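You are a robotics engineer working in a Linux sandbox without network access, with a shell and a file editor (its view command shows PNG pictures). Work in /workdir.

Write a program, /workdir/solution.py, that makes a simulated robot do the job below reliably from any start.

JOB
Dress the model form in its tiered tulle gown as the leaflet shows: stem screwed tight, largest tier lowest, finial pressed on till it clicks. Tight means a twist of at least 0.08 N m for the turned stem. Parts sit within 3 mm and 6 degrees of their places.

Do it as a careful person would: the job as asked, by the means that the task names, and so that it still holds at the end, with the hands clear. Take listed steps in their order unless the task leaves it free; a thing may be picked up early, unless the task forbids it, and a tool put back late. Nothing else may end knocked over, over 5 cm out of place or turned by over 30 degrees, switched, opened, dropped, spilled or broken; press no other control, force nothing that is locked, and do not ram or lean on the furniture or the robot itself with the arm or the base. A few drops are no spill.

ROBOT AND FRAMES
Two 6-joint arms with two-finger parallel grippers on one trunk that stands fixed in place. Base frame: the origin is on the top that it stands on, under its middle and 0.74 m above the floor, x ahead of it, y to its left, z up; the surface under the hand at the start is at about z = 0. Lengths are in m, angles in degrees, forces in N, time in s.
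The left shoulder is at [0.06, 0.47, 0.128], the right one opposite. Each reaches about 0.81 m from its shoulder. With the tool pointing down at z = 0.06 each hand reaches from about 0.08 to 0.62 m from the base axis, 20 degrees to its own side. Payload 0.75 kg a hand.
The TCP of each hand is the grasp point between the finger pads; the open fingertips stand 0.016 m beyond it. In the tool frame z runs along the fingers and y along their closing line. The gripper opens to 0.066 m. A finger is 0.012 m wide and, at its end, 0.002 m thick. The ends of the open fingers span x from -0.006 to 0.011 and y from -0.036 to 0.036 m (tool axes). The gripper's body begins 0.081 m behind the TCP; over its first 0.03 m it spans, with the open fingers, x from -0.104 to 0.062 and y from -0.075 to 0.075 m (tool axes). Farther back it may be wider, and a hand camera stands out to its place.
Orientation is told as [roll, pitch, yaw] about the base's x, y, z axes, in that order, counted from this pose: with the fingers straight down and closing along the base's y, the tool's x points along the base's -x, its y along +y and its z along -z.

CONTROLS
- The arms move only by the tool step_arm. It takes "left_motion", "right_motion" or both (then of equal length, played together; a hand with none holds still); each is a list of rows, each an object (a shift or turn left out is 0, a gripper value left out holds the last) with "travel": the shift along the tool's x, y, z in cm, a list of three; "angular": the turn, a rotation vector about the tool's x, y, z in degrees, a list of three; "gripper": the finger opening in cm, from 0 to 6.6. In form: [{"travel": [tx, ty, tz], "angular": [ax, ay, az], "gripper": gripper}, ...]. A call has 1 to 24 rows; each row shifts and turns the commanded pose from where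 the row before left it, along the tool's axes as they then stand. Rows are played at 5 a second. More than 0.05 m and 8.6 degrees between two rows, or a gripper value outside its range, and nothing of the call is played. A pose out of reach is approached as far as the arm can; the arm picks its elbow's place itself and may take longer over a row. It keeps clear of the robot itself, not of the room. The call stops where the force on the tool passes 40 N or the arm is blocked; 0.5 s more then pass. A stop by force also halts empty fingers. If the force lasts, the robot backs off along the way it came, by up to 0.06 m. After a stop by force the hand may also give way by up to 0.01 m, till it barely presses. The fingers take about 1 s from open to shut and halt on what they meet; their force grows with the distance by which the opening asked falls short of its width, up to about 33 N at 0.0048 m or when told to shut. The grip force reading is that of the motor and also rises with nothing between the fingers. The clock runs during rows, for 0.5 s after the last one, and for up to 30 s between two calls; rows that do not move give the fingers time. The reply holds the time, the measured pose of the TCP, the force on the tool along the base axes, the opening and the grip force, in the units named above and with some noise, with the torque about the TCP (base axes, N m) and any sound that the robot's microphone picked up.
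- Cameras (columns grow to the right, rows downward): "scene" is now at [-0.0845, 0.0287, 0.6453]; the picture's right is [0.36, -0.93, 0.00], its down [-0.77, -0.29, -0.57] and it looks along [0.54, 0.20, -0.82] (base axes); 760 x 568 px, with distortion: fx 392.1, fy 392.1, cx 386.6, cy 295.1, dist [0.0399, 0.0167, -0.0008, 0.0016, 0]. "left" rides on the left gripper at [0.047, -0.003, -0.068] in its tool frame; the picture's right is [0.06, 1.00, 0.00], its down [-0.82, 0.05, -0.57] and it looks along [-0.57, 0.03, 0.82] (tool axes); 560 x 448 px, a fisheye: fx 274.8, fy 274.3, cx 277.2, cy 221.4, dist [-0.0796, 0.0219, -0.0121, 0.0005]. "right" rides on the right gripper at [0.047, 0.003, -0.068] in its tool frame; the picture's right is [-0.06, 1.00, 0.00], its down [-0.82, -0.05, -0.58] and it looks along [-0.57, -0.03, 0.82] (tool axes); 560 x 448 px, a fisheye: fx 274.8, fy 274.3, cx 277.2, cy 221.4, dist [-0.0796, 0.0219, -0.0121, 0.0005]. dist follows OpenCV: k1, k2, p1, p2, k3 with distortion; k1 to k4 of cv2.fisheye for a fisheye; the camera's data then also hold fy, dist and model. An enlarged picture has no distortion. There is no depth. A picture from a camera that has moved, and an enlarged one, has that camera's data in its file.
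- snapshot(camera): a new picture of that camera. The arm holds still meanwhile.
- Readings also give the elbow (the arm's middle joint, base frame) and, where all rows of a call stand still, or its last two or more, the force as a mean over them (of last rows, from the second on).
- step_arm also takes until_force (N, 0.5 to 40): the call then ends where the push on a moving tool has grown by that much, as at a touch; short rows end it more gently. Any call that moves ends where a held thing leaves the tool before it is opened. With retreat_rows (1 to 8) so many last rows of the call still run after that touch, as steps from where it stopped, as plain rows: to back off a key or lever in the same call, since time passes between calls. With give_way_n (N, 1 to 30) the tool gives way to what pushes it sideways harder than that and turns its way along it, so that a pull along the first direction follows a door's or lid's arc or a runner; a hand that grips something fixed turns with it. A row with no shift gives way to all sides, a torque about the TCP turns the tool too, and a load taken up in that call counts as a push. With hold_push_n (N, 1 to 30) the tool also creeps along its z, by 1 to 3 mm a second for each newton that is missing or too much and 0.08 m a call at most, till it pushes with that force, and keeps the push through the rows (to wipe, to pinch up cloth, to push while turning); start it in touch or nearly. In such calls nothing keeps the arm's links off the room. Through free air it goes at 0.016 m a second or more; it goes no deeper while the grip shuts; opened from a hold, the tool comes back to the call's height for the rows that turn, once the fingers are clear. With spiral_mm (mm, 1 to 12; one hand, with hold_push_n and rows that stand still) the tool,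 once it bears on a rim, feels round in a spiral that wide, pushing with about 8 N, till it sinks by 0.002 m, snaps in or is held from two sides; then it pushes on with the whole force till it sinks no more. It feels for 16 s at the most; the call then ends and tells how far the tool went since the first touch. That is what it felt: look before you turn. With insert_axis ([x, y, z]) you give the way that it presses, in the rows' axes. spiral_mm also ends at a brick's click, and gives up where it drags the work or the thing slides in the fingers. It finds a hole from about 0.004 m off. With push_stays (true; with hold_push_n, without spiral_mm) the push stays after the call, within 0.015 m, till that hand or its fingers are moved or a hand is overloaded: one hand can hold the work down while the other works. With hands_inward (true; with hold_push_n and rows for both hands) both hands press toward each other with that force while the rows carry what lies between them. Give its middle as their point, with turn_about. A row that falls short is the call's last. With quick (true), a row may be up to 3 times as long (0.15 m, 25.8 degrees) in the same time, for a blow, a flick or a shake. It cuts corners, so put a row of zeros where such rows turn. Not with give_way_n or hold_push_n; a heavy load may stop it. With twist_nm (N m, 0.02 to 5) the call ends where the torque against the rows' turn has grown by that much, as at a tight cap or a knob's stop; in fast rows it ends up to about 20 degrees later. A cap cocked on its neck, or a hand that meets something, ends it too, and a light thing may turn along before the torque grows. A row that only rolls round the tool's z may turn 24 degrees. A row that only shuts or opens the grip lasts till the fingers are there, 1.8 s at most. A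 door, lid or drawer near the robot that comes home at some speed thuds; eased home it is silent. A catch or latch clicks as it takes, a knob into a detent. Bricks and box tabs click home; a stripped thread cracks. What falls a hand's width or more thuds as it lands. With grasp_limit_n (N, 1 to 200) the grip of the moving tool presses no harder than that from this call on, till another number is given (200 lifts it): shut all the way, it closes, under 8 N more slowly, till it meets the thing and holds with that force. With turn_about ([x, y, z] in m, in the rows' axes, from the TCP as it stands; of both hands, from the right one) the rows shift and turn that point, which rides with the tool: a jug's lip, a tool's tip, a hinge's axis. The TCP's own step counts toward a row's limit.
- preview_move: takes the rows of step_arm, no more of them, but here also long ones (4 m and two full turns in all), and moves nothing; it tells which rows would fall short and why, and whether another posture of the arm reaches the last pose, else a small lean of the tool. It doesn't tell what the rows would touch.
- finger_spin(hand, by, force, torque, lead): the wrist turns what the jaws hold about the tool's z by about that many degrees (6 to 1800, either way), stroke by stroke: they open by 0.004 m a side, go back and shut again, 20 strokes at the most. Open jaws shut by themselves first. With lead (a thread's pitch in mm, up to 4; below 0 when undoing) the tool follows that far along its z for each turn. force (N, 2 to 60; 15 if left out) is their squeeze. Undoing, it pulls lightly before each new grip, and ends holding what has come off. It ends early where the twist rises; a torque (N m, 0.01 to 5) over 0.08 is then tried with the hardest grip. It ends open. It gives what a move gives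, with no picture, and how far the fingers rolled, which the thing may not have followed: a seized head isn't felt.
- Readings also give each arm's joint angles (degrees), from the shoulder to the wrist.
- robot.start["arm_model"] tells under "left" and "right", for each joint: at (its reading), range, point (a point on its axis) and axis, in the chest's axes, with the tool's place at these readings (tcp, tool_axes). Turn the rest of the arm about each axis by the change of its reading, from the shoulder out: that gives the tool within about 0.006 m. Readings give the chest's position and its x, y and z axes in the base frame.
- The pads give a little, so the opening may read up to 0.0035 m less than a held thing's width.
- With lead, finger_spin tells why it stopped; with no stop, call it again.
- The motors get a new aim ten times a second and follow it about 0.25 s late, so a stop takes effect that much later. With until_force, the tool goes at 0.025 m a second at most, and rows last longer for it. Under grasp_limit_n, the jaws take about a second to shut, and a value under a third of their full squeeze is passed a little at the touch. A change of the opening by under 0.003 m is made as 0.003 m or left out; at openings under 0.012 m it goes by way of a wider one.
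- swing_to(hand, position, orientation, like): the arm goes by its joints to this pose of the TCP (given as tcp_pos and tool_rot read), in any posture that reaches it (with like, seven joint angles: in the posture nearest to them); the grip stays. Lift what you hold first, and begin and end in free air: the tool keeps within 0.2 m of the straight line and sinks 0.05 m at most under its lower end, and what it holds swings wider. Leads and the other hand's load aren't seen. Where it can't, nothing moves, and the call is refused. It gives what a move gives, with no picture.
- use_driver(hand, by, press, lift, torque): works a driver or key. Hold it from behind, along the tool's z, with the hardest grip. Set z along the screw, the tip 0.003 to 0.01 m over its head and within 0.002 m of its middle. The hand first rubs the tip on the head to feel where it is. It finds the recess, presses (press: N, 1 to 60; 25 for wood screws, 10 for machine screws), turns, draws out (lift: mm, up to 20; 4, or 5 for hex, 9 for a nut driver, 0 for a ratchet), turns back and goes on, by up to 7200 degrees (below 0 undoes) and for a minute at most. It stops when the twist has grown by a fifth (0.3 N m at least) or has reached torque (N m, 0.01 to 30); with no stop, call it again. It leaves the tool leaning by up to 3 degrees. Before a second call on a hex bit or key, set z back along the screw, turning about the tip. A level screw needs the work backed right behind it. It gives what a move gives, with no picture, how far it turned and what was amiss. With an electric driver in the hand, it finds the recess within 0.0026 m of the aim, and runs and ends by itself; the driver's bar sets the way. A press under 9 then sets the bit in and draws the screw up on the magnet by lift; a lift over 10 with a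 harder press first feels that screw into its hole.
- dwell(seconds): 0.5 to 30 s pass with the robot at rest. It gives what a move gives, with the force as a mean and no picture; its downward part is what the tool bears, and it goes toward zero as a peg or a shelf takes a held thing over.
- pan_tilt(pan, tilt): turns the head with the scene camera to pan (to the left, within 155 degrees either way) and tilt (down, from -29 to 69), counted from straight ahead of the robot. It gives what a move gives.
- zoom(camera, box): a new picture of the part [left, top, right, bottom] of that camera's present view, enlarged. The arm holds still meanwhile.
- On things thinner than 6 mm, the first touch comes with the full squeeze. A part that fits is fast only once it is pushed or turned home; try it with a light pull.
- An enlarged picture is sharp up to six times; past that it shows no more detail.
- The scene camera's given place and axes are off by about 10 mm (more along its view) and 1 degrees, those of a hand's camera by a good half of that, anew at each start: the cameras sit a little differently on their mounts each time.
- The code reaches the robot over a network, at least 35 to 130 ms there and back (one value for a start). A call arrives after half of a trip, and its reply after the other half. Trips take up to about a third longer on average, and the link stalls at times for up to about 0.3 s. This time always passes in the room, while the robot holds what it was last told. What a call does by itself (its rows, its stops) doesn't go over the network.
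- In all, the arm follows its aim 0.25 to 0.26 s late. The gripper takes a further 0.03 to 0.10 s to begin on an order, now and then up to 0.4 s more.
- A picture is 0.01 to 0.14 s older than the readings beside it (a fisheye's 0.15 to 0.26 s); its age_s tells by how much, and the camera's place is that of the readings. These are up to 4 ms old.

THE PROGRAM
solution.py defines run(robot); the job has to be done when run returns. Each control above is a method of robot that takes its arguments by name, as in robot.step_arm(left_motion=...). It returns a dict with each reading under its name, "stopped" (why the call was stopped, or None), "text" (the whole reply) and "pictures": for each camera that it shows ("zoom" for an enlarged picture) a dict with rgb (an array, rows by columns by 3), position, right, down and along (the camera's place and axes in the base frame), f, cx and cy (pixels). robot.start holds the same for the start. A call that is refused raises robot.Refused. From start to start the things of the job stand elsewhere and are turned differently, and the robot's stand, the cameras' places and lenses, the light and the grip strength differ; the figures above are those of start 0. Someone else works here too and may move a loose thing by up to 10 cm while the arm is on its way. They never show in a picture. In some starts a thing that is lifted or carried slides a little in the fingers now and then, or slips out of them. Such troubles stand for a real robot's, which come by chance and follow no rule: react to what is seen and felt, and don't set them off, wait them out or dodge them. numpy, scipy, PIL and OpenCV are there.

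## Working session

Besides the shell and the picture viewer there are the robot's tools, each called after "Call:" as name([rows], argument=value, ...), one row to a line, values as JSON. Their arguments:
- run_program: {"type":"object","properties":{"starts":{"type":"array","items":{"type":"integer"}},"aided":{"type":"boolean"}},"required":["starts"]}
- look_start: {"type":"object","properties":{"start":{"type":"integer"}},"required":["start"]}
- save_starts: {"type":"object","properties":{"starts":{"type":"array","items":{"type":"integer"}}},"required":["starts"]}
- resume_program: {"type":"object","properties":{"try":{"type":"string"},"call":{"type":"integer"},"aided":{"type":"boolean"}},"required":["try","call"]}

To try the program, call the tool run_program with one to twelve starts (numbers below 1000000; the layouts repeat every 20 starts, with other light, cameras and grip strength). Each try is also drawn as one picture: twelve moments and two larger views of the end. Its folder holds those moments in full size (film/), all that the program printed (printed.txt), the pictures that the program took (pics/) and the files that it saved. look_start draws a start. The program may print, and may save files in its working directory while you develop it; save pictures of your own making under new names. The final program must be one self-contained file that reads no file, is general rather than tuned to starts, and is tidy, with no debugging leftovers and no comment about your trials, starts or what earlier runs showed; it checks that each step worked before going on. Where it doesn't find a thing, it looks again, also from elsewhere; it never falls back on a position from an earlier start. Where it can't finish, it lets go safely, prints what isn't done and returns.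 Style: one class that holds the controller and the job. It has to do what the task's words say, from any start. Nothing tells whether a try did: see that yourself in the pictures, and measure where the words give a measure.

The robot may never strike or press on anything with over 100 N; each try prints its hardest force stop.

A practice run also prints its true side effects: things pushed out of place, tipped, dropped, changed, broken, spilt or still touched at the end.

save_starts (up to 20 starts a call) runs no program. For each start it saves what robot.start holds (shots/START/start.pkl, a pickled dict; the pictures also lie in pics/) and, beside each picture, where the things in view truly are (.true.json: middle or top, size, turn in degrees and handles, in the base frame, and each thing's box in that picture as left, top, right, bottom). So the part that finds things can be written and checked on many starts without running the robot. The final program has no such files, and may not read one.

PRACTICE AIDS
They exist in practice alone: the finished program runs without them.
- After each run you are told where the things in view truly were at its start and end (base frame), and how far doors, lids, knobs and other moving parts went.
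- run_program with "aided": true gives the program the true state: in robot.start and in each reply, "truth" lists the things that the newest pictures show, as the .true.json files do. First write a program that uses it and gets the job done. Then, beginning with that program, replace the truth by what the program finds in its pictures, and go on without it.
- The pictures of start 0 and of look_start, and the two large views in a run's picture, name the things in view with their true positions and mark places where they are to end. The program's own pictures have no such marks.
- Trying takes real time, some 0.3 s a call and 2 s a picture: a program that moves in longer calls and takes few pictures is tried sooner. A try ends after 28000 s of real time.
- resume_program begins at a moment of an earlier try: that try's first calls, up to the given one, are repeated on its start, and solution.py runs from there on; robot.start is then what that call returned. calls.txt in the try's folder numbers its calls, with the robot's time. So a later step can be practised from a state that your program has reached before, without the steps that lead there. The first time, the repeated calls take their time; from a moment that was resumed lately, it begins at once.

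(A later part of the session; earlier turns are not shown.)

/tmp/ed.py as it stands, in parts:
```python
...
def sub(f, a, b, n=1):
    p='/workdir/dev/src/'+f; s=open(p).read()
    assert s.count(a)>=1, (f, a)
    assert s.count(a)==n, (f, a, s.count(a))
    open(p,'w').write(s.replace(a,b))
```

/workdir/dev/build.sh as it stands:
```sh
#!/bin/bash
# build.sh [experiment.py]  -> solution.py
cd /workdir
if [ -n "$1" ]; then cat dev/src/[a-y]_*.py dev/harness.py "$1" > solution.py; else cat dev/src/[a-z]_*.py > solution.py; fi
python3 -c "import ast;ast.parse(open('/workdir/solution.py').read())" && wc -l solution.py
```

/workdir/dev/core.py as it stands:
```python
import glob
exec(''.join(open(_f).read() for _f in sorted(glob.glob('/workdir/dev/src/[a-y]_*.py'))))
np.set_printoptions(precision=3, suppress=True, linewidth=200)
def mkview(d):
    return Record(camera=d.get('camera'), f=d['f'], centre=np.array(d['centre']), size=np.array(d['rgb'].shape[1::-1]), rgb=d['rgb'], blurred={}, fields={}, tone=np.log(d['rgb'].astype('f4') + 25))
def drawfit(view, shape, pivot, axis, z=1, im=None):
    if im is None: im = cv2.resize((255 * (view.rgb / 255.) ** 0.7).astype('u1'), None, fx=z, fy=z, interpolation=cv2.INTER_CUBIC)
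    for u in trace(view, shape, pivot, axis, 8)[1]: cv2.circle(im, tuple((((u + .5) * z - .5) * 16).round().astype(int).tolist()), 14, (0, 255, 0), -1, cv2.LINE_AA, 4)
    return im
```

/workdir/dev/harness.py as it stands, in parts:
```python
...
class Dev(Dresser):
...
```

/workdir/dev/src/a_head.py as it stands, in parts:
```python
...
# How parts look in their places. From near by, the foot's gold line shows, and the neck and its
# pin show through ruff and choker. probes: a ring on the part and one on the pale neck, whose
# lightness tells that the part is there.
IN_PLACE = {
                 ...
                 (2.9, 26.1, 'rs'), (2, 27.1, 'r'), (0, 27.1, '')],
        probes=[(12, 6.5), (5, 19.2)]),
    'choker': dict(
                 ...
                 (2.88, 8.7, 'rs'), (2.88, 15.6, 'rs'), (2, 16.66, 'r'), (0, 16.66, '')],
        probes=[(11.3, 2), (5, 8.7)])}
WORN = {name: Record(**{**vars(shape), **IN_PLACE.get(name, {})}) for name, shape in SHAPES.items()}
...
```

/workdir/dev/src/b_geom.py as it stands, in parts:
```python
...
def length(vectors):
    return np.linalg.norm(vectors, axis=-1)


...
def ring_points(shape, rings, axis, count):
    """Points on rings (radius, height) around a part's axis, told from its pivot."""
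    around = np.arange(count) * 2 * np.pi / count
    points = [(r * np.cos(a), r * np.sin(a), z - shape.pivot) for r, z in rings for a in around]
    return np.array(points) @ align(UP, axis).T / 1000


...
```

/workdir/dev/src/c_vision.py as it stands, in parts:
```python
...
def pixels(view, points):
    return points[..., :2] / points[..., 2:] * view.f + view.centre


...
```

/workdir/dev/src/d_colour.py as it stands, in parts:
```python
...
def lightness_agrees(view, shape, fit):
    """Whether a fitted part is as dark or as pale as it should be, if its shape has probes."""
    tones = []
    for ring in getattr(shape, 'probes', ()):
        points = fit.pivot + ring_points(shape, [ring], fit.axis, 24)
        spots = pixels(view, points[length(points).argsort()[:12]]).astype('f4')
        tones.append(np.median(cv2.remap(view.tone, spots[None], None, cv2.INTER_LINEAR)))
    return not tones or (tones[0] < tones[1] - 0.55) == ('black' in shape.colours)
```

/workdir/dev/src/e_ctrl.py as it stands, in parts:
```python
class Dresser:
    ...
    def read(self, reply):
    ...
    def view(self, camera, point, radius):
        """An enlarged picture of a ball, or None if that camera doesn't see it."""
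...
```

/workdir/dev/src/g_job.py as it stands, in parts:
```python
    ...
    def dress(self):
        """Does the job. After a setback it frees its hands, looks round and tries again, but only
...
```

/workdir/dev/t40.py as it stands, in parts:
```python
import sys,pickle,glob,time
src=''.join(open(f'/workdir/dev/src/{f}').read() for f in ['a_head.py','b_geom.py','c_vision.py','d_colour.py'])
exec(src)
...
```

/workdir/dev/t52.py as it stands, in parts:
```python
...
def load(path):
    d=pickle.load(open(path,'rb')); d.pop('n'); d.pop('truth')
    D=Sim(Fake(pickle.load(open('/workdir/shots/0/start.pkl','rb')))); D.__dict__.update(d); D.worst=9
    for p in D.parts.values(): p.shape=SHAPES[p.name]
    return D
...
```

```bash
cd /workdir; cat > /tmp/ch3.py <<'E'
import pickle, numpy as np
np.set_printoptions(precision=2, suppress=True, linewidth=200)
R = pickle.load(open('/tmp/ch.pkl', 'rb'))
S = [r for r in R if r['name'] == 'choker' and r['power'] > 0.3]
v = np.sort([r['tones'][3].mean() - r['tones'][5].mean() for r in S]); print(v[:40])
E
python3 /tmp/ch3.py
cat > /tmp/ru.py <<'E'
exec(open('/workdir/dev/core.py').read())
import pickle, os
def probe(view, shape, fit, ring):
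    points = fit.pivot + ring_points(shape, [ring], fit.axis, 24)
    spots = pixels(view, points[length(points).argsort()[:12]]).astype('f4')
    return np.median(cv2.remap(view.tone, spots[None], None, cv2.INTER_LINEAR))
out = []
for f in sorted(glob.glob('runs/0[4-6]*/fits/*_ruff.pkl')):
    d = pickle.load(open(f, 'rb'))
    if not d.get('worn') or not d['fit'] or not os.path.exists(f[:-4] + '.raw.webp') or d['fit']['power'] < 0.33: continue
    v = mkview(dict(d['view'], rgb=cv2.imread(f[:-4] + '.raw.webp')[..., ::-1])); fit = Record(**d['fit']); sh = WORN['ruff']
    out.append((probe(v, sh, fit, (12, 6.5)) - probe(v, sh, fit, (5, 19.2)), f[5:], fit.power, d['reach']))
out.sort()
print(len(out), np.percentile([o[0] for o in out], [0, 5, 25, 50, 75]))
for o in out:
    if o[0] > -0.85: print(f'{o[0]:.2f} {o[1]} {o[2]:.2f} {o[3]}')
E
python3 /tmp/ru.py | head -70
```

```text
[-0.68 -0.66 -0.64 -0.64 -0.61 -0.58 -0.49 -0.47 -0.46 -0.46 -0.46 -0.46 -0.46 -0.45 -0.42 -0.42 -0.42 -0.42 -0.42  0.1   0.16  0.17  0.18  0.18  0.19  0.2   0.2   0.2   0.21  0.21  0.22  0.22  0.22
  0.22  0.23  0.23  0.23  0.23  0.23  0.23]
408 [-1.236 -1.188 -1.093 -0.81  -0.663]
-0.85 052_start181/fits/0529_left_ruff.pkl 0.37 0.006
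-0.85 059_start190/fits/0645_left_ruff.pkl 0.45 0.01
-0.85 049_start166/fits/0640_left_ruff.pkl 0.42 0.01
-0.85 052_start184/fits/0544_left_ruff.pkl 0.49 0.01
-0.85 040_start97/fits/0574_left_ruff.pkl 0.54 0.01
-0.85 048_start160/fits/0811_left_ruff.pkl 0.47 0.01
-0.84 045_start139/fits/0823_left_ruff.pkl 0.49 0.01
-0.84 041_start105/fits/0736_left_ruff.pkl 0.43 0.01
-0.84 040_start86/fits/0663_left_ruff.pkl 0.42 0.01
-0.84 048_start158/fits/0560_left_ruff.pkl 0.43 0.01
-0.84 044_start130/fits/0645_left_ruff.pkl 0.51 0.01
-0.83 040_start85/fits/0769_left_ruff.pkl 0.52 0.01
-0.83 059_start194/fits/0795_left_ruff.pkl 0.39 0.006
-0.83 048_start161/fits/0506_left_ruff.pkl 0.47 0.01
-0.83 048_start157/fits/0563_left_ruff.pkl 0.45 0.01
-0.83 048_start158/fits/0575_left_ruff.pkl 0.36 0.006
-0.82 044_start123/fits/0745_left_ruff.pkl 0.45 0.006
-0.82 044_start126/fits/0781_left_ruff.pkl 0.42 0.01
-0.82 041_start110/fits/0630_left_ruff.pkl 0.47 0.01
-0.82 052_start184/fits/0560_left_ruff.pkl 0.44 0.006
-0.82 052_start179/fits/0874_left_ruff.pkl 0.36 0.006
-0.82 045_start136/fits/0762_left_ruff.pkl 0.56 0.01
-0.82 047_start146/fits/0647_left_ruff.pkl 0.43 0.006
-0.82 041_start103/fits/0661_left_ruff.pkl 0.33 0.006
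-0.81 041_start111/fits/0629_left_ruff.pkl 0.43 0.01
-0.81 052_start178/fits/0555_left_ruff.pkl 0.39 0.006
-0.81 040_start86/fits/0686_left_ruff.pkl 0.34 0.006
-0.81 047_start144/fits/0548_left_ruff.pkl 0.46 0.01
-0.81 052_start177/fits/0662_left_ruff.pkl 0.51 0.006
-0.81 068_start316/fits/0825_left_ruff.pkl 0.51 0.01
-0.81 040_start82/fits/0762_left_ruff.pkl 0.54 0.01
-0.81 040_start81/fits/0757_left_ruff.pkl 0.43 0.01
-0.81 048_start161/fits/0521_left_ruff.pkl 0.39 0.006
-0.81 052_start183/fits/0677_left_ruff.pkl 0.38 0.006
-0.81 044_start128/fits/1432_left_ruff.pkl 0.43 0.01
-0.81 049_start170/fits/0662_left_ruff.pkl 0.42 0.006
-0.80 041_start105/fits/0755_left_ruff.pkl 0.35 0.006
-0.80 047_start171/fits/0741_left_ruff.pkl 0.42 0.01
-0.80 041_start116/fits/0741_left_ruff.pkl 0.41 0.01
-0.80 057_start180/fits/0948_left_ruff.pkl 0.51 0.01
-0.80 041_start104/fits/0556_left_ruff.pkl 0.48 0.01
-0.80 048_start157/fits/0580_left_ruff.pkl 0.41 0.006
-0.80 052_start182/fits/0722_left_ruff.pkl 0.47 0.01
-0.80 044_start124/fits/0534_left_ruff.pkl 0.41 0.01
-0.80 052_start185/fits/0745_left_ruff.pkl 0.42 0.01
-0.80 047_start145/fits/0679_left_ruff.pkl 0.44 0.01
-0.79 049_start166/fits/0663_left_ruff.pkl 0.36 0.006
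-0.79 040_start87/fits/0777_left_ruff.pkl 0.50 0.01
-0.79 059_start200/fits/0759_left_ruff.pkl 0.48 0.006
-0.79 068_start315/fits/0632_left_ruff.pkl 0.50 0.01
-0.79 047_start150/fits/0674_left_ruff.pkl 0.49 0.01
-0.79 049_start211/fits/0616_left_ruff.pkl 0.35 0.006
-0.79 044_start126/fits/0804_left_ruff.pkl 0.35 0.006
-0.79 045_start138/fits/0568_left_ruff.pkl 0.52 0.01
-0.79 040_start84/fits/0542_left_ruff.pkl 0.50 0.01
-0.79 058_start4/fits/0774_left_ruff.pkl 0.44 0.01
-0.78 058_start4/fits/0789_left_ruff.pkl 0.44 0.006
-0.78 048_start159/fits/0804_left_ruff.pkl 0.45 0.01
-0.78 045_start135/fits/0599_left_ruff.pkl 0.53 0.01
-0.78 049_start174/fits/0592_left_ruff.pkl 0.46 0.006
-0.78 041_start102/fits/0697_left_ruff.pkl 0.39 0.006
-0.78 041_start113/fits/0756_left_ruff.pkl 0.47 0.01
-0.78 041_start110/fits/0644_left_ruff.pkl 0.43 0.006
-0.77 045_start142/fits/0755_left_ruff.pkl 0.53 0.01
-0.77 041_start109/fits/0572_left_ruff.pkl 0.57 0.01
-0.77 047_start147/fits/0767_left_ruff.pkl 0.60 0.01
-0.77 048_start154/fits/0848_left_ruff.pkl 0.51 0.006
-0.77 062_start302/fits/0968_left_ruff.pkl 0.48 0.01
-0.77 047_start151/fits/0800_left_ruff.pkl 0.41 0.01
```

```bash
cd /workdir; python3 /tmp/ru.py | awk '$1>-0.66' | cut -c1-70 | head -110 | column -c 200
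```

```text
bash: column: command not found
```

```bash
cd /workdir; python3 /tmp/ru.py > /tmp/ru.txt; awk 'NR>1 && $1>-0.66 && $1<-0.3' /tmp/ru.txt | cut -c1-70; awk 'NR>1 && $1>=-0.3' /tmp/ru.txt | wc -l;  awk 'NR>1 && $1>=-0.3' /tmp/ru.txt | head -20
```

```text
-0.65 059_start189/fits/0627_left_ruff.pkl 0.56 0.01
-0.65 044_start131/fits/1427_left_ruff.pkl 0.46 0.01
-0.64 047_start172/fits/0625_left_ruff.pkl 0.61 0.01
-0.64 044_start129/fits/0813_left_ruff.pkl 0.34 0.006
-0.64 062_start309/fits/0643_left_ruff.pkl 0.59 0.01
-0.64 048_start153/fits/0760_left_ruff.pkl 0.41 0.01
-0.63 047_start149/fits/0641_left_ruff.pkl 0.55 0.01
-0.63 045_start132/fits/0904_left_ruff.pkl 0.34 0.006
-0.63 049_start167/fits/0801_left_ruff.pkl 0.44 0.006
-0.63 044_start122/fits/0752_left_ruff.pkl 0.58 0.01
-0.63 049_start167/fits/0786_left_ruff.pkl 0.61 0.01
-0.62 068_start319/fits/1123_left_ruff.pkl 0.46 0.01
-0.60 041_start108/fits/0904_left_ruff.pkl 0.40 0.01
-0.60 047_start148/fits/0917_left_ruff.pkl 0.40 0.01
-0.59 044_start127/fits/0780_left_ruff.pkl 0.49 0.01
-0.59 068_start318/fits/0641_left_ruff.pkl 0.51 0.01
-0.58 048_start192/fits/0900_left_ruff.pkl 0.36 0.006
-0.58 059_start187/fits/0773_left_ruff.pkl 0.61 0.01
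-0.58 052_start175/fits/0560_left_ruff.pkl 0.51 0.01
-0.58 049_start173/fits/0756_left_ruff.pkl 0.52 0.01
-0.57 049_start168/fits/1557_left_ruff.pkl 0.54 0.01
-0.57 044_start128/fits/1448_left_ruff.pkl 0.46 0.006
-0.56 047_start148/fits/0935_left_ruff.pkl 0.52 0.006
-0.54 044_start127/fits/0799_left_ruff.pkl 0.43 0.006
-0.50 044_start129/fits/0738_left_ruff.pkl 0.48 0.01
-0.50 059_start188/fits/1379_left_ruff.pkl 0.46 0.01
-0.49 059_start188/fits/1401_left_ruff.pkl 0.50 0.006
-0.47 068_start315/fits/0649_left_ruff.pkl 0.46 0.006
-0.46 049_start212/fits/0625_left_ruff.pkl 0.38 0.006
-0.44 045_start133/fits/0555_left_ruff.pkl 0.41 0.01
-0.41 045_start135/fits/0616_left_ruff.pkl 0.50 0.006
-0.37 041_start109/fits/0592_right_ruff.pkl 0.50 0.006
-0.34 062_start309/fits/0601_right_ruff.pkl 0.40 0.02
-0.34 048_start155/fits/0596_left_ruff.pkl 0.47 0.006
-0.33 058_start4/fits/0727_left_ruff.pkl 0.44 0.02
-0.32 052_start179/fits/0806_left_ruff.pkl 0.41 0.02
61
-0.30 056_start180/fits/0845_left_ruff.pkl 0.38 0.02
-0.30 062_start307/fits/1061_left_ruff.pkl 0.55 0.006
-0.30 052_start180/fits/0881_left_ruff.pkl 0.38 0.02
-0.30 052_start180/fits/0844_left_ruff.pkl 0.39 0.02
-0.30 052_start179/fits/0804_left_ruff.pkl 0.40 0.02
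-0.30 052_start180/fits/1025_left_ruff.pkl 0.40 0.02
-0.29 052_start180/fits/0951_left_ruff.pkl 0.40 0.02
-0.29 057_start180/fits/0845_left_ruff.pkl 0.38 0.02
-0.29 052_start180/fits/1165_left_ruff.pkl 0.39 0.02
-0.29 057_start180/fits/0903_left_ruff.pkl 0.38 0.02
-0.29 052_start180/fits/1097_left_ruff.pkl 0.39 0.02
-0.29 052_start180/fits/1132_left_ruff.pkl 0.37 0.02
-0.28 052_start180/fits/1198_left_ruff.pkl 0.37 0.02
-0.28 052_start180/fits/1236_left_ruff.pkl 0.39 0.02
-0.28 052_start180/fits/0914_left_ruff.pkl 0.38 0.02
-0.27 052_start180/fits/0988_left_ruff.pkl 0.38 0.02
-0.26 048_start191/fits/0793_left_ruff.pkl 0.43 0.02
-0.25 068_start316/fits/0784_left_ruff.pkl 0.39 0.02
-0.24 052_start175/fits/0582_left_ruff.pkl 0.38 0.006
-0.24 068_start318/fits/0566_left_ruff.pkl 0.42 0.02
```

```bash
cd /workdir; cat /tmp/ed.py; cat dev/r3.py; python3 - <<'E'
exec(open('/tmp/ed.py').read())
sub('a_head.py', """# pin show through ruff and choker. probes: a ring on the part and one on the pale neck, whose
# lightness tells that the part is there.""", """# pin show through ruff and choker. probes: a ring on the part and one on the pale neck. The first
# counts as black where it is darker than the second by dark, which tells what part is there.""")
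sub('a_head.py', "probes=[(12, 6.5), (5, 19.2)]),", "probes=[(12, 6.5), (5, 19.2)], dark=0.55),")
sub('a_head.py', "probes=[(11.3, 2), (5, 8.7)])}", "probes=[(10, 7.5), (5, 8.7)], dark=0.15)}")
sub('d_colour.py', "tones[1] - 0.55)", "tones[1] - shape.dark)")
E
diff -r dev/src dev/src_bak11; awk 'length>100' dev/src/*.py
```

```text
import re
def sub(f, a, b, n=1):
    p='/workdir/dev/src/'+f; s=open(p).read()
    assert s.count(a)>=1, (f, a)
    assert s.count(a)==n, (f, a, s.count(a))
    open(p,'w').write(s.replace(a,b))
STATES = {}
for s, n in ((310, 378), (311, 314), (305, 578), (300, 520)): STATES[s] = f'/workdir/runs/062_start{s}/states/{n}.pkl'
@guard
def run(robot):
    s = int(os.getcwd().split('start')[-1][:3]) if 'start' in os.getcwd() else int(open('/workdir/dev/which.txt').read())
    D = Dev(robot, STATES[s]); n = len(D.tower); D.robot.cap = D.robot.n + 450
    for _ in range(7):
        if not D.attempt(D.step): D.attempt(D.free_hands)
        if len(D.tower) > n: break
diff -r dev/src/a_head.py dev/src_bak11/a_head.py
139,140c139,140
< # pin show through ruff and choker. probes: a ring on the part and one on the pale neck. The first
< # counts as black where it is darker than the second by dark, which tells what part is there.
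---
> # pin show through ruff and choker. probes: a ring on the part and one on the pale neck, whose
> # lightness tells that the part is there.
149c149
<         probes=[(12, 6.5), (5, 19.2)], dark=0.55),
---
>         probes=[(12, 6.5), (5, 19.2)]),
154c154
<         probes=[(10, 7.5), (5, 8.7)], dark=0.15)}
---
>         probes=[(11.3, 2), (5, 8.7)])}
diff -r dev/src/d_colour.py dev/src_bak11/d_colour.py
47c47
<     return not tones or (tones[0] < tones[1] - shape.dark) == ('black' in shape.colours)
---
>     return not tones or (tones[0] < tones[1] - 0.55) == ('black' in shape.colours)
```

```bash
cd /workdir; cat > dev/r4.py <<'E'
@guard
def run(robot):
    D = Dev(robot, '/workdir/runs/068_start319/states/1144.pkl'); D.robot.cap = D.robot.n + 600
    D.dress()
E
dev/build.sh dev/r4.py
```

```text
1960 solution.py
```

Call:
resume_program(try="068_start319", call=1144)

```text
start 319: the program ran to its end; ended at 1078 s after 251 calls; force stops 0; side effects: none; picture: runs/069_start319/film.png
truly, at the start (base frame, m): model form foot middle [0.32, 0.072, 0.017], turned 95.0 degrees; hoop cage middle [0.226, -0.102, 0.038], turned -106.0 degrees; largest tulle tier middle [0.494, 0.462, 0.056], turned -72.0 degrees; large tulle tier middle [0.42, 0.247, 0.046], turned 89.0 degrees; medium tulle tier middle [0.422, -0.115, 0.04], turned -114.0 degrees; small tulle tier middle [0.448, 0.059, 0.033], turned 90.0 degrees; satin sash middle [0.285, 0.257, 0.014], turned -51.0 degrees; model bodice middle [0.181, 0.547, 0.04], turned -129.0 degrees; neck ruff middle [0.181, 0.302, 0.006], turned 100.0 degrees; pearl choker middle [0.197, 0.015, 0.004], turned -152.0 degrees; turned stem middle [0.296, 0.175, 0.014], turned 68.0 degrees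; neck finial middle [0.139, 0.123, 0.01], turned 129.0 degrees; feed block middle [0.445, -0.5, 0.027], turned -90.0 degrees; rubber buffer middle [0.295, -0.418, 0.007], turned -90.0 degrees; thumb nut middle [0.445, -0.595, 0.008], turned 90.0 degrees; fluter yoke middle [0.39, -0.325, 0.014], turned -90.0 degrees
truly, at the end (base frame, m): model form foot middle [0.321, 0.071, 0.017], turned 95.0 degrees; hoop cage middle [0.321, 0.07, 0.058], turned -107.0 degrees; largest tulle tier middle [0.321, 0.07, 0.062], turned -168.0 degrees; large tulle tier middle [0.321, 0.071, 0.094], turned 49.0 degrees; medium tulle tier middle [0.322, 0.071, 0.123], turned -94.0 degrees; small tulle tier middle [0.322, 0.07, 0.152], turned 40.0 degrees; satin sash middle [0.322, 0.071, 0.186], turned -140.0 degrees; model bodice middle [0.323, 0.071, 0.228], turned 111.0 degrees; neck ruff middle [0.322, 0.07, 0.246], turned 58.0 degrees; pearl choker middle [0.322, 0.071, 0.255], turned 57.0 degrees; turned stem middle [0.321, 0.071, 0.046], turned 127.0 degrees; neck finial middle [0.322, 0.07, 0.273], turned 110.0 degrees; rubber buffer middle [0.295, -0.418, 0.007], turned -90.0 degrees; feed block middle [0.445, -0.5, 0.027], turned -90.0 degrees; half bearing middle [0.22, -0.418, 0.008], turned -90.0 degrees; rubber buffer middle [0.295, -0.362, 0.007], turned -90.0 degrees
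The form is dressed.
```

```bash
cd /workdir; dev/build.sh; cp solution.py dev/final_v3.py; cp -r dev/src dev/src_bak12
```

```text
1809 solution.py
```

Call:
run_program(starts=[225,226,227,228,229,230,251,252,233,234,235,236])

```text
start 225: the program ran to its end; ended at 776 s after 809 calls; force stops 0; side effects: none; picture: runs/070_start225/film.png
truly, at the start (base frame, m): model form foot middle [0.079, 0.225, 0.017], turned -90.0 degrees; hoop cage middle [0.192, -0.08, 0.038], turned -75.0 degrees; largest tulle tier middle [0.38, 0.464, 0.056], turned -88.0 degrees; large tulle tier middle [0.411, 0.279, 0.046], turned 89.0 degrees; medium tulle tier middle [0.464, -0.151, 0.04], turned 177.0 degrees; small tulle tier middle [0.439, 0.001, 0.033], turned 100.0 degrees; satin sash middle [0.389, 0.124, 0.014], turned 155.0 degrees; model bodice middle [0.223, 0.093, 0.04], turned -15.0 degrees; neck ruff middle [0.244, 0.179, 0.006], turned -29.0 degrees; pearl choker middle [0.328, -0.012, 0.004], turned -69.0 degrees; turned stem middle [0.179, 0.271, 0.014], turned -128.0 degrees; neck finial middle [0.305, 0.091, 0.01], turned 175.0 degrees; feed block middle [0.445, -0.5, 0.027], turned -90.0 degrees; rubber buffer middle [0.295, -0.418, 0.007], turned -90.0 degrees; thumb nut middle [0.445, -0.595, 0.008], turned 90.0 degrees; fluter yoke middle [0.39, -0.325, 0.014], turned -90.0 degrees
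truly, at the end (base frame, m): model form foot middle [0.079, 0.223, 0.017], turned -91.0 degrees; hoop cage middle [0.08, 0.223, 0.058], turned -85.0 degrees; largest tulle tier middle [0.08, 0.223, 0.062], turned -168.0 degrees; large tulle tier middle [0.079, 0.223, 0.094], turned 39.0 degrees; medium tulle tier middle [0.08, 0.223, 0.123], turned -164.0 degrees; small tulle tier middle [0.079, 0.223, 0.152], turned 70.0 degrees; satin sash middle [0.08, 0.224, 0.186], turned 114.0 degrees; model bodice middle [0.079, 0.223, 0.228], turned -35.0 degrees; neck ruff middle [0.08, 0.224, 0.246], turned -80.0 degrees; pearl choker middle [0.08, 0.224, 0.255], turned -88.0 degrees; turned stem middle [0.079, 0.223, 0.046], turned 159.0 degrees; neck finial middle [0.08, 0.224, 0.273], turned 116.0 degrees; rubber buffer middle [0.295, -0.418, 0.007], turned -90.0 degrees; feed block middle [0.445, -0.5, 0.027], turned -90.0 degrees; half bearing middle [0.22, -0.418, 0.008], turned -90.0 degrees; rubber buffer middle [0.295, -0.362, 0.007], turned -90.0 degrees
The form is dressed.

start 226: the program ran to its end; ended at 803 s after 911 calls; force stops 0; side effects: none; picture: runs/070_start226/film.png
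truly, at the start (base frame, m): model form foot middle [0.271, 0.069, 0.017], turned -67.0 degrees; hoop cage middle [0.202, -0.149, 0.038], turned 5.0 degrees; largest tulle tier middle [0.43, 0.44, 0.056], turned 90.0 degrees; large tulle tier middle [0.44, 0.255, 0.046], turned 90.0 degrees; medium tulle tier middle [0.422, -0.152, 0.04], turned 94.0 degrees; small tulle tier middle [0.458, 0.095, 0.033], turned 85.0 degrees; satin sash middle [0.267, 0.19, 0.014], turned -121.0 degrees; model bodice middle [0.225, 0.279, 0.04], turned 168.0 degrees; neck ruff middle [0.287, 0.475, 0.006], turned -22.0 degrees; pearl choker middle [0.405, -0.009, 0.004], turned 13.0 degrees; turned stem middle [0.1, 0.15, 0.014], turned -97.0 degrees; neck finial middle [0.047, 0.341, 0.01], turned -177.0 degrees; double bearing middle [0.295, -0.25, 0.015], turned -90.0 degrees; half bearing middle [0.22, -0.25, 0.008], turned -90.0 degrees; double bearing middle [0.295, -0.306, 0.015], turned -90.0 degrees; fluter yoke middle [0.39, -0.325, 0.014], turned -90.0 degrees
truly, at the end (base frame, m): model form foot middle [0.271, 0.067, 0.017], turned -67.0 degrees; hoop cage middle [0.271, 0.067, 0.058], turned 6.0 degrees; largest tulle tier middle [0.271, 0.067, 0.062], turned 32.0 degrees; large tulle tier middle [0.272, 0.066, 0.094], turned 61.0 degrees; medium tulle tier middle [0.272, 0.067, 0.123], turned 125.0 degrees; small tulle tier middle [0.271, 0.067, 0.152], turned 116.0 degrees; satin sash middle [0.271, 0.066, 0.186], turned 129.0 degrees; model bodice middle [0.272, 0.067, 0.228], turned 160.0 degrees; neck ruff middle [0.272, 0.067, 0.246], turned -132.0 degrees; pearl choker middle [0.272, 0.067, 0.255], turned 63.0 degrees; turned stem middle [0.271,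 0.067, 0.046], turned -160.0 degrees; neck finial middle [0.272, 0.066, 0.273], turned 161.0 degrees; rubber buffer middle [0.295, -0.418, 0.007], turned -90.0 degrees; feed block middle [0.445, -0.5, 0.027], turned -90.0 degrees; half bearing middle [0.22, -0.418, 0.008], turned -90.0 degrees; rubber buffer middle [0.295, -0.362, 0.007], turned -90.0 degrees
The form is dressed.

start 227: the program ran to its end; ended at 947 s after 1117 calls; force stops 0; side effects: none; picture: runs/070_start227/film.png
truly, at the start (base frame, m): model form foot middle [0.231, -0.031, 0.017], turned 171.0 degrees; hoop cage middle [0.23, -0.161, 0.038], turned 90.0 degrees; largest tulle tier middle [0.409, 0.449, 0.056], turned 94.0 degrees; large tulle tier middle [0.389, 0.25, 0.046], turned 94.0 degrees; medium tulle tier middle [0.415, -0.111, 0.04], turned -160.0 degrees; small tulle tier middle [0.425, 0.054, 0.033], turned 91.0 degrees; satin sash middle [0.262, 0.353, 0.014], turned -18.0 degrees; model bodice middle [0.145, 0.13, 0.04], turned -177.0 degrees; neck ruff middle [0.131, 0.35, 0.006], turned 12.0 degrees; pearl choker middle [0.25, 0.13, 0.004], turned 36.0 degrees; turned stem middle [0.213, 0.274, 0.014], turned 95.0 degrees; neck finial middle [0.266, 0.493, 0.01], turned -165.0 degrees; double bearing middle [0.295, -0.25, 0.015], turned -90.0 degrees; half bearing middle [0.22, -0.25, 0.008], turned -90.0 degrees; double bearing middle [0.295, -0.306, 0.015], turned -90.0 degrees; half bearing middle [0.22, -0.306, 0.008], turned -90.0 degrees
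truly, at the end (base frame, m): model form foot middle [0.232, -0.03, 0.017], turned 170.0 degrees; hoop cage middle [0.232, -0.03, 0.058], turned 80.0 degrees; largest tulle tier middle [0.231, -0.03, 0.062], turned 34.0 degrees; large tulle tier middle [0.232, -0.03, 0.094], turned 64.0 degrees; medium tulle tier middle [0.232, -0.03, 0.123], turned -179.0 degrees; small tulle tier middle [0.231, -0.03, 0.152], turned 71.0 degrees; satin sash middle [0.231, -0.03, 0.186], turned -57.0 degrees; model bodice middle [0.231, -0.029, 0.228], turned -168.0 degrees; neck ruff middle [0.232, -0.03, 0.246], turned 146.0 degrees; pearl choker middle [0.232, -0.031, 0.255], turned 98.0 degrees; turned stem middle [0.232, -0.03, 0.046], turned -98.0 degrees; neck finial middle [0.231, -0.03, 0.273], turned 96.0 degrees; rubber buffer middle [0.295, -0.418, 0.007], turned -90.0 degrees; feed block middle [0.445, -0.5, 0.027], turned -90.0 degrees; half bearing middle [0.22, -0.418, 0.008], turned -90.0 degrees; rubber buffer middle [0.295, -0.362, 0.007], turned -90.0 degrees
Setback: the right arm stopped: stopped in row 5 (right hand): the held thing left the tool; the commanded pose is now the measured one
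The form is dressed.

start 228: the program ran to its end; ended at 734 s after 1000 calls; force stops 0; side effects: none; picture: runs/070_start228/film.png
truly, at the start (base frame, m): model form foot middle [0.31, 0.155, 0.017], turned -97.0 degrees; hoop cage middle [0.139, -0.038, 0.038], turned 38.0 degrees; largest tulle tier middle [0.398, 0.557, 0.056], turned 93.0 degrees; large tulle tier middle [0.399, 0.328, 0.046], turned 87.0 degrees; medium tulle tier middle [0.402, -0.017, 0.04], turned 34.0 degrees; small tulle tier middle [0.455, 0.164, 0.033], turned 94.0 degrees; satin sash middle [0.119, 0.198, 0.014], turned 166.0 degrees; model bodice middle [0.164, 0.59, 0.04], turned -4.0 degrees; neck ruff middle [0.197, 0.42, 0.006], turned 50.0 degrees; pearl choker middle [0.205, 0.095, 0.004], turned -58.0 degrees; turned stem middle [0.186, 0.285, 0.014], turned -76.0 degrees; neck finial middle [0.262, 0.261, 0.01], turned 79.0 degrees; double bearing middle [0.295, -0.15, 0.015], turned -90.0 degrees; half bearing middle [0.22, -0.15, 0.008], turned -90.0 degrees; double bearing middle [0.295, -0.206, 0.015], turned -90.0 degrees; half bearing middle [0.22, -0.206, 0.008], turned -90.0 degrees
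truly, at the end (base frame, m): model form foot middle [0.31, 0.154, 0.017], turned -97.0 degrees; largest tulle tier middle [0.31, 0.154, 0.062], turned 23.0 degrees; large tulle tier middle [0.31, 0.154, 0.094], turned 52.0 degrees; medium tulle tier middle [0.31, 0.154, 0.123], turned 25.0 degrees; small tulle tier middle [0.31, 0.154, 0.152], turned 125.0 degrees; satin sash middle [0.31, 0.154, 0.186], turned 137.0 degrees; model bodice middle [0.309, 0.154, 0.228], turned -103.0 degrees; neck ruff middle [0.31, 0.154, 0.246], turned 92.0 degrees; pearl choker middle [0.309, 0.154, 0.255], turned 93.0 degrees; turned stem middle [0.31, 0.154, 0.046], turned 130.0 degrees; neck finial middle [0.31, 0.154, 0.273], turned 137.0 degrees; thumb nut middle [0.445, -0.495, 0.008], turned 90.0 degrees; feed block middle [0.445, -0.4, 0.027], turned -90.0 degrees; thumb nut middle [0.445, -0.56, 0.008], turned 90.0 degrees; plain roller middle [0.365, -0.695, 0.045], turned -90.0 degrees; crank roller middle [0.305, -0.715, 0.034], turned -90.0 degrees
The form is dressed.

start 229: the program ran to its end; ended at 741 s after 690 calls; force stops 0; side effects: none; picture: runs/070_start229/film.png
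truly, at the start (base frame, m): model form foot middle [0.327, 0.033, 0.017], turned -60.0 degrees; hoop cage middle [0.138, -0.095, 0.038], turned -51.0 degrees; largest tulle tier middle [0.42, 0.467, 0.056], turned -179.0 degrees; large tulle tier middle [0.406, 0.266, 0.046], turned 88.0 degrees; medium tulle tier middle [0.466, -0.168, 0.04], turned -174.0 degrees; small tulle tier middle [0.465, 0.08, 0.033], turned 90.0 degrees; satin sash middle [0.204, 0.209, 0.014], turned 142.0 degrees; model bodice middle [0.165, 0.049, 0.04], turned -38.0 degrees; neck ruff middle [0.26, 0.425, 0.006], turned 114.0 degrees; pearl choker middle [0.282, -0.161, 0.004], turned -129.0 degrees; turned stem middle [0.336, 0.138, 0.014], turned -94.0 degrees; neck finial middle [0.132, 0.214, 0.01], turned -148.0 degrees; double bearing middle [0.295, -0.25, 0.015], turned -90.0 degrees; half bearing middle [0.22, -0.25, 0.008], turned -90.0 degrees; gown leaflet middle [0.638, 0.175, 0.133], turned -90.0 degrees; double bearing middle [0.295, -0.306, 0.015], turned -90.0 degrees
truly, at the end (base frame, m): model form foot middle [0.327, 0.033, 0.017], turned -61.0 degrees; largest tulle tier middle [0.328, 0.033, 0.062], turned 132.0 degrees; large tulle tier middle [0.328, 0.033, 0.094], turned 68.0 degrees; medium tulle tier middle [0.328, 0.033, 0.123], turned -155.0 degrees; small tulle tier middle [0.328, 0.033, 0.152], turned 109.0 degrees; satin sash middle [0.328, 0.032, 0.186], turned 131.0 degrees; model bodice middle [0.328, 0.031, 0.228], turned -19.0 degrees; neck ruff middle [0.328, 0.032, 0.246], turned -158.0 degrees; pearl choker middle [0.328, 0.032, 0.255], turned 79.0 degrees; turned stem middle [0.327, 0.033, 0.046], turned -175.0 degrees; neck finial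 middle [0.328, 0.032, 0.273], turned 130.0 degrees; rubber buffer middle [0.295, -0.418, 0.007], turned -90.0 degrees; feed block middle [0.445, -0.5, 0.027], turned -90.0 degrees; half bearing middle [0.22, -0.418, 0.008], turned -90.0 degrees; rubber buffer middle [0.295, -0.362, 0.007], turned -90.0 degrees; half bearing middle [0.22, -0.362, 0.008], turned -90.0 degrees
The form is dressed.

start 230: the program ran to its end; ended at 727 s after 738 calls; force stops 0; side effects: none; picture: runs/070_start230/film.png
truly, at the start (base frame, m): model form foot middle [0.3, 0.095, 0.017], turned -90.0 degrees; hoop cage middle [0.184, -0.12, 0.038], turned 45.0 degrees; largest tulle tier middle [0.407, 0.466, 0.056], turned 72.0 degrees; large tulle tier middle [0.44, 0.255, 0.046], turned 90.0 degrees; medium tulle tier middle [0.385, -0.106, 0.04], turned -101.0 degrees; small tulle tier middle [0.445, 0.079, 0.033], turned 34.0 degrees; satin sash middle [0.159, 0.009, 0.014], turned 179.0 degrees; model bodice middle [0.201, 0.265, 0.04], turned 164.0 degrees; neck ruff middle [0.293, 0.27, 0.006], turned -167.0 degrees; pearl choker middle [0.163, 0.155, 0.004], turned 90.0 degrees; turned stem middle [0.104, 0.083, 0.014], turned 177.0 degrees; neck finial middle [0.183, 0.323, 0.01], turned -37.0 degrees; feed block middle [0.445, -0.5, 0.027], turned -90.0 degrees; rubber buffer middle [0.295, -0.418, 0.007], turned -90.0 degrees; thumb nut middle [0.445, -0.595, 0.008], turned 90.0 degrees; fluter yoke middle [0.39, -0.325, 0.014], turned -90.0 degrees
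truly, at the end (base frame, m): model form foot middle [0.3, 0.095, 0.017], turned -90.0 degrees; hoop cage middle [0.3, 0.095, 0.058], turned 66.0 degrees; largest tulle tier middle [0.3, 0.095, 0.062], turned 13.0 degrees; large tulle tier middle [0.3, 0.095, 0.094], turned 51.0 degrees; medium tulle tier middle [0.3, 0.095, 0.123], turned -101.0 degrees; small tulle tier middle [0.3, 0.095, 0.152], turned 64.0 degrees; satin sash middle [0.3, 0.095, 0.186], turned 179.0 degrees; model bodice middle [0.3, 0.096, 0.228], turned 163.0 degrees; neck ruff middle [0.3, 0.095, 0.246], turned 143.0 degrees; pearl choker middle [0.3, 0.095, 0.255], turned 140.0 degrees; turned stem middle [0.3, 0.095, 0.046], turned 171.0 degrees; neck finial middle [0.3, 0.095, 0.273], turned 137.0 degrees; rubber buffer middle [0.295, -0.418, 0.007], turned -90.0 degrees; feed block middle [0.445, -0.5, 0.027], turned -90.0 degrees; half bearing middle [0.22, -0.418, 0.008], turned -90.0 degrees; rubber buffer middle [0.295, -0.362, 0.007], turned -90.0 degrees
The form is dressed.

start 251: the program ran to its end; ended at 768 s after 966 calls; force stops 0; side effects: none; picture: runs/070_start251/film.png
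truly, at the start (base frame, m): model form foot middle [0.325, 0.122, 0.017], turned -13.0 degrees; hoop cage middle [0.151, -0.024, 0.038], turned 10.0 degrees; largest tulle tier middle [0.419, 0.504, 0.056], turned 79.0 degrees; large tulle tier middle [0.434, 0.31, 0.046], turned 91.0 degrees; medium tulle tier middle [0.345, -0.077, 0.04], turned -86.0 degrees; small tulle tier middle [0.459, 0.12, 0.033], turned 88.0 degrees; satin sash middle [0.192, 0.148, 0.014], turned 37.0 degrees; model bodice middle [0.309, 0.333, 0.04], turned -107.0 degrees; neck ruff middle [0.167, 0.375, 0.006], turned -179.0 degrees; pearl choker middle [0.236, 0.342, 0.004], turned -79.0 degrees; turned stem middle [0.168, 0.227, 0.014], turned -6.0 degrees; neck finial middle [0.17, 0.074, 0.01], turned -167.0 degrees; feed block middle [0.445, -0.45, 0.027], turned -90.0 degrees; thumb nut middle [0.445, -0.545, 0.008], turned 90.0 degrees; thumb nut middle [0.445, -0.61, 0.008], turned 90.0 degrees; rubber buffer middle [0.295, -0.368, 0.007], turned -90.0 degrees
truly, at the end (base frame, m): model form foot middle [0.326, 0.122, 0.017], turned -13.0 degrees; hoop cage middle [0.326, 0.121, 0.058], turned -10.0 degrees; largest tulle tier middle [0.325, 0.121, 0.062], turned 29.0 degrees; large tulle tier middle [0.325, 0.121, 0.094], turned 62.0 degrees; medium tulle tier middle [0.326, 0.121, 0.123], turned -75.0 degrees; small tulle tier middle [0.326, 0.122, 0.152], turned 138.0 degrees; satin sash middle [0.325, 0.122, 0.186], turned 7.0 degrees; model bodice middle [0.325, 0.122, 0.228], turned -126.0 degrees; neck ruff middle [0.326, 0.122, 0.246], turned 82.0 degrees; pearl choker middle [0.325, 0.122, 0.255], turned -86.0 degrees; turned stem middle [0.326, 0.122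, 0.046], turned 109.0 degrees; neck finial middle [0.326, 0.122, 0.273], turned 146.0 degrees; feed block middle [0.445, -0.45, 0.027], turned -90.0 degrees; rubber buffer middle [0.295, -0.368, 0.007], turned -90.0 degrees; half bearing middle [0.22, -0.368, 0.008], turned -90.0 degrees; thumb nut middle [0.445, -0.545, 0.008], turned 90.0 degrees
The form is dressed.

start 252: the program ran to its end; ended at 781 s after 731 calls; force stops 0; side effects: none; picture: runs/070_start252/film.png
truly, at the start (base frame, m): model form foot middle [0.314, 0.013, 0.017], turned 34.0 degrees; hoop cage middle [0.149, -0.014, 0.038], turned 173.0 degrees; largest tulle tier middle [0.41, 0.488, 0.056], turned 64.0 degrees; large tulle tier middle [0.435, 0.239, 0.046], turned 89.0 degrees; medium tulle tier middle [0.392, -0.151, 0.04], turned 80.0 degrees; small tulle tier middle [0.459, 0.083, 0.033], turned 91.0 degrees; satin sash middle [0.156, 0.364, 0.014], turned -145.0 degrees; model bodice middle [0.247, 0.559, 0.014], turned 130.0 degrees; neck ruff middle [0.142, 0.215, 0.006], turned -145.0 degrees; pearl choker middle [0.161, 0.113, 0.004], turned -55.0 degrees; turned stem middle [0.227, 0.216, 0.014], turned 144.0 degrees; neck finial middle [0.321, 0.157, 0.01], turned -98.0 degrees; feed block middle [0.445, -0.5, 0.027], turned -90.0 degrees; rubber buffer middle [0.295, -0.418, 0.007], turned -90.0 degrees; thumb nut middle [0.445, -0.595, 0.008], turned 90.0 degrees; fluter yoke middle [0.39, -0.325, 0.014], turned -90.0 degrees
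truly, at the end (base frame, m): model form foot middle [0.315, 0.014, 0.017], turned 30.0 degrees; hoop cage middle [0.315, 0.014, 0.058], turned -158.0 degrees; largest tulle tier middle [0.316, 0.014, 0.062], turned -6.0 degrees; large tulle tier middle [0.316, 0.014, 0.094], turned 58.0 degrees; medium tulle tier middle [0.316, 0.014, 0.123], turned 99.0 degrees; small tulle tier middle [0.316, 0.013, 0.152], turned 120.0 degrees; satin sash middle [0.315, 0.013, 0.186], turned -37.0 degrees; model bodice middle [0.316, 0.014, 0.228], turned 118.0 degrees; neck ruff middle [0.315, 0.013, 0.246], turned -9.0 degrees; pearl choker middle [0.314, 0.013, 0.255], turned -8.0 degrees; turned stem middle [0.315, 0.014, 0.046], turned 165.0 degrees; neck finial middle [0.315, 0.013, 0.273], turned 134.0 degrees; rubber buffer middle [0.295, -0.418, 0.007], turned -90.0 degrees; feed block middle [0.445, -0.5, 0.027], turned -90.0 degrees; half bearing middle [0.22, -0.418, 0.008], turned -90.0 degrees; rubber buffer middle [0.295, -0.362, 0.007], turned -90.0 degrees
The form is dressed.

start 233: the program ran to its end; ended at 726 s after 779 calls; force stops 0; side effects: none; picture: runs/070_start233/film.png
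truly, at the start (base frame, m): model form foot middle [0.304, 0.102, 0.017], turned -88.0 degrees; hoop cage middle [0.274, -0.087, 0.038], turned 13.0 degrees; largest tulle tier middle [0.405, 0.482, 0.056], turned 25.0 degrees; large tulle tier middle [0.408, 0.273, 0.046], turned 97.0 degrees; medium tulle tier middle [0.475, -0.148, 0.04], turned -145.0 degrees; small tulle tier middle [0.457, 0.044, 0.033], turned 95.0 degrees; satin sash middle [0.123, 0.279, 0.014], turned 22.0 degrees; model bodice middle [0.192, 0.371, 0.04], turned 173.0 degrees; neck ruff middle [0.197, 0.518, 0.006], turned 173.0 degrees; pearl choker middle [0.252, 0.207, 0.004], turned 36.0 degrees; turned stem middle [0.114, 0.192, 0.014], turned 127.0 degrees; neck finial middle [0.264, 0.353, 0.01], turned 8.0 degrees; feed block middle [0.445, -0.5, 0.027], turned -90.0 degrees; rubber buffer middle [0.295, -0.418, 0.007], turned -90.0 degrees; thumb nut middle [0.445, -0.595, 0.008], turned 90.0 degrees; fluter yoke middle [0.39, -0.325, 0.014], turned -90.0 degrees
truly, at the end (base frame, m): model form foot middle [0.305, 0.101, 0.017], turned -88.0 degrees; hoop cage middle [0.305, 0.101, 0.058], turned 23.0 degrees; largest tulle tier middle [0.305, 0.102, 0.062], turned -35.0 degrees; large tulle tier middle [0.305, 0.101, 0.094], turned 67.0 degrees; medium tulle tier middle [0.305, 0.102, 0.123], turned -115.0 degrees; small tulle tier middle [0.305, 0.101, 0.152], turned 56.0 degrees; satin sash middle [0.305, 0.101, 0.186], turned 2.0 degrees; model bodice middle [0.305, 0.102, 0.228], turned 154.0 degrees; neck ruff middle [0.304, 0.101, 0.246], turned 120.0 degrees; pearl choker middle [0.304, 0.101, 0.255], turned -35.0 degrees; turned stem middle [0.305, 0.101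, 0.046], turned -40.0 degrees; neck finial middle [0.304, 0.101, 0.273], turned 120.0 degrees; rubber buffer middle [0.295, -0.418, 0.007], turned -90.0 degrees; feed block middle [0.445, -0.5, 0.027], turned -90.0 degrees; half bearing middle [0.22, -0.418, 0.008], turned -90.0 degrees; rubber buffer middle [0.295, -0.362, 0.007], turned -90.0 degrees
The form is dressed.

start 234: the program ran to its end; ended at 742 s after 873 calls; force stops 0; side effects: none; picture: runs/070_start234/film.png
truly, at the start (base frame, m): model form foot middle [0.338, 0.088, 0.017], turned -85.0 degrees; hoop cage middle [0.186, -0.087, 0.038], turned 155.0 degrees; largest tulle tier middle [0.416, 0.479, 0.056], turned 87.0 degrees; large tulle tier middle [0.417, 0.267, 0.046], turned 164.0 degrees; medium tulle tier middle [0.412, -0.088, 0.04], turned 30.0 degrees; small tulle tier middle [0.465, 0.08, 0.033], turned 90.0 degrees; satin sash middle [0.15, 0.241, 0.014], turned 4.0 degrees; model bodice middle [0.072, 0.225, 0.04], turned 20.0 degrees; neck ruff middle [0.021, 0.321, 0.006], turned -108.0 degrees; pearl choker middle [0.137, 0.045, 0.004], turned 9.0 degrees; turned stem middle [0.226, 0.201, 0.014], turned 107.0 degrees; neck finial middle [0.281, 0.302, 0.01], turned -177.0 degrees; double bearing middle [0.295, -0.25, 0.015], turned -90.0 degrees; half bearing middle [0.22, -0.25, 0.008], turned -90.0 degrees; chalk cartridge middle [0.395, 0.635, 0.022], turned 90.0 degrees; double bearing middle [0.295, -0.306, 0.015], turned -90.0 degrees
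truly, at the end (base frame, m): model form foot middle [0.339, 0.087, 0.017], turned -86.0 degrees; largest tulle tier middle [0.339, 0.087, 0.062], turned 27.0 degrees; large tulle tier middle [0.34, 0.087, 0.094], turned 133.0 degrees; medium tulle tier middle [0.339, 0.088, 0.123], turned 30.0 degrees; small tulle tier middle [0.339, 0.088, 0.152], turned 50.0 degrees; satin sash middle [0.339, 0.088, 0.186], turned -26.0 degrees; model bodice middle [0.34, 0.086, 0.228], turned 49.0 degrees; neck ruff middle [0.34, 0.088, 0.246], turned 131.0 degrees; pearl choker middle [0.339, 0.088, 0.255], turned 37.0 degrees; turned stem middle [0.339, 0.087, 0.046], turned -97.0 degrees; neck finial middle [0.339, 0.087, 0.273], turned 116.0 degrees; rubber buffer middle [0.295, -0.418, 0.007], turned -90.0 degrees; feed block middle [0.445, -0.5, 0.027], turned -90.0 degrees; half bearing middle [0.22, -0.418, 0.008], turned -90.0 degrees; rubber buffer middle [0.295, -0.362, 0.007], turned -90.0 degrees; half bearing middle [0.22, -0.362, 0.008], turned -90.0 degrees
The form is dressed.

start 235: the program ran to its end; ended at 725 s after 613 calls; force stops 0; side effects: none; picture: runs/070_start235/film.png
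truly, at the start (base frame, m): model form foot middle [0.3, 0.08, 0.017], turned -99.0 degrees; hoop cage middle [0.207, -0.093, 0.038], turned -43.0 degrees; largest tulle tier middle [0.407, 0.452, 0.056], turned 94.0 degrees; large tulle tier middle [0.442, 0.234, 0.046], turned 90.0 degrees; medium tulle tier middle [0.433, -0.08, 0.04], turned 94.0 degrees; small tulle tier middle [0.442, 0.079, 0.033], turned -80.0 degrees; satin sash middle [0.299, 0.267, 0.014], turned -165.0 degrees; model bodice middle [0.203, 0.337, 0.04], turned 162.0 degrees; neck ruff middle [0.244, 0.428, 0.006], turned -54.0 degrees; pearl choker middle [0.317, 0.182, 0.004], turned -37.0 degrees; turned stem middle [0.191, 0.179, 0.014], turned -94.0 degrees; neck finial middle [0.243, 0.213, 0.01], turned 74.0 degrees; feed block middle [0.445, -0.5, 0.027], turned -90.0 degrees; rubber buffer middle [0.295, -0.418, 0.007], turned -90.0 degrees; thumb nut middle [0.445, -0.595, 0.008], turned 90.0 degrees; fluter yoke middle [0.39, -0.325, 0.014], turned -90.0 degrees
truly, at the end (base frame, m): model form foot middle [0.3, 0.079, 0.017], turned -99.0 degrees; hoop cage middle [0.3, 0.079, 0.058], turned -23.0 degrees; largest tulle tier middle [0.301, 0.08, 0.062], turned 34.0 degrees; large tulle tier middle [0.3, 0.079, 0.094], turned 60.0 degrees; medium tulle tier middle [0.301, 0.079, 0.123], turned 113.0 degrees; small tulle tier middle [0.3, 0.079, 0.152], turned -131.0 degrees; satin sash middle [0.301, 0.079, 0.186], turned 134.0 degrees; model bodice middle [0.302, 0.08, 0.228], turned 141.0 degrees; neck ruff middle [0.301, 0.08, 0.246], turned -73.0 degrees; pearl choker middle [0.301, 0.08, 0.255], turned 97.0 degrees; turned stem middle [0.3, 0.079, 0.046], turned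 -140.0 degrees; neck finial middle [0.301, 0.079, 0.273], turned 117.0 degrees; rubber buffer middle [0.295, -0.418, 0.007], turned -90.0 degrees; half bearing middle [0.22, -0.418, 0.008], turned -90.0 degrees; feed block middle [0.445, -0.5, 0.027], turned -90.0 degrees; rubber buffer middle [0.295, -0.362, 0.007], turned -90.0 degrees
The form is dressed.

start 236: the program ran to its end; ended at 916 s after 945 calls; force stops 0; side effects: none; picture: runs/070_start236/film.png
truly, at the start (base frame, m): model form foot middle [0.322, 0.076, 0.017], turned -10.0 degrees; hoop cage middle [0.155, -0.143, 0.038], turned 87.0 degrees; largest tulle tier middle [0.43, 0.44, 0.056], turned 90.0 degrees; large tulle tier middle [0.436, 0.239, 0.046], turned 91.0 degrees; medium tulle tier middle [0.451, -0.133, 0.04], turned 93.0 degrees; small tulle tier middle [0.46, 0.078, 0.033], turned 86.0 degrees; satin sash middle [0.269, 0.368, 0.014], turned -161.0 degrees; model bodice middle [0.249, 0.217, 0.04], turned -3.0 degrees; neck ruff middle [0.248, 0.467, 0.006], turned -86.0 degrees; pearl choker middle [0.224, 0.023, 0.004], turned 61.0 degrees; turned stem middle [0.158, 0.365, 0.014], turned -60.0 degrees; neck finial middle [0.312, 0.42, 0.01], turned -174.0 degrees; feed block middle [0.445, -0.5, 0.027], turned -90.0 degrees; rubber buffer middle [0.295, -0.418, 0.007], turned -90.0 degrees; thumb nut middle [0.445, -0.595, 0.008], turned 90.0 degrees; fluter yoke middle [0.39, -0.325, 0.014], turned -90.0 degrees
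truly, at the end (base frame, m): model form foot middle [0.317, 0.08, 0.017], turned -14.0 degrees; hoop cage middle [0.317, 0.08, 0.058], turned 117.0 degrees; largest tulle tier middle [0.317, 0.08, 0.062], turned 40.0 degrees; large tulle tier middle [0.318, 0.08, 0.094], turned 69.0 degrees; medium tulle tier middle [0.317, 0.08, 0.123], turned 105.0 degrees; small tulle tier middle [0.317, 0.08, 0.152], turned 116.0 degrees; satin sash middle [0.317, 0.08, 0.186], turned 117.0 degrees; model bodice middle [0.318, 0.079, 0.228], turned -3.0 degrees; neck ruff middle [0.317, 0.08, 0.246], turned -146.0 degrees; pearl choker middle [0.317, 0.08, 0.255], turned 10.0 degrees; turned stem middle [0.317, 0.08, 0.046], turned -154.0 degrees; neck finial middle [0.318, 0.08, 0.273], turned 106.0 degrees; rubber buffer middle [0.295, -0.418, 0.007], turned -90.0 degrees; feed block middle [0.445, -0.5, 0.027], turned -90.0 degrees; half bearing middle [0.22, -0.418, 0.008], turned -90.0 degrees; rubber buffer middle [0.295, -0.362, 0.007], turned -90.0 degrees
Setback: the turned stem does not sit in its place
Setback: the right arm stopped: stopped in row 5 (right hand): the held thing left the tool; the commanded pose is now the measured one
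The form is dressed.
```

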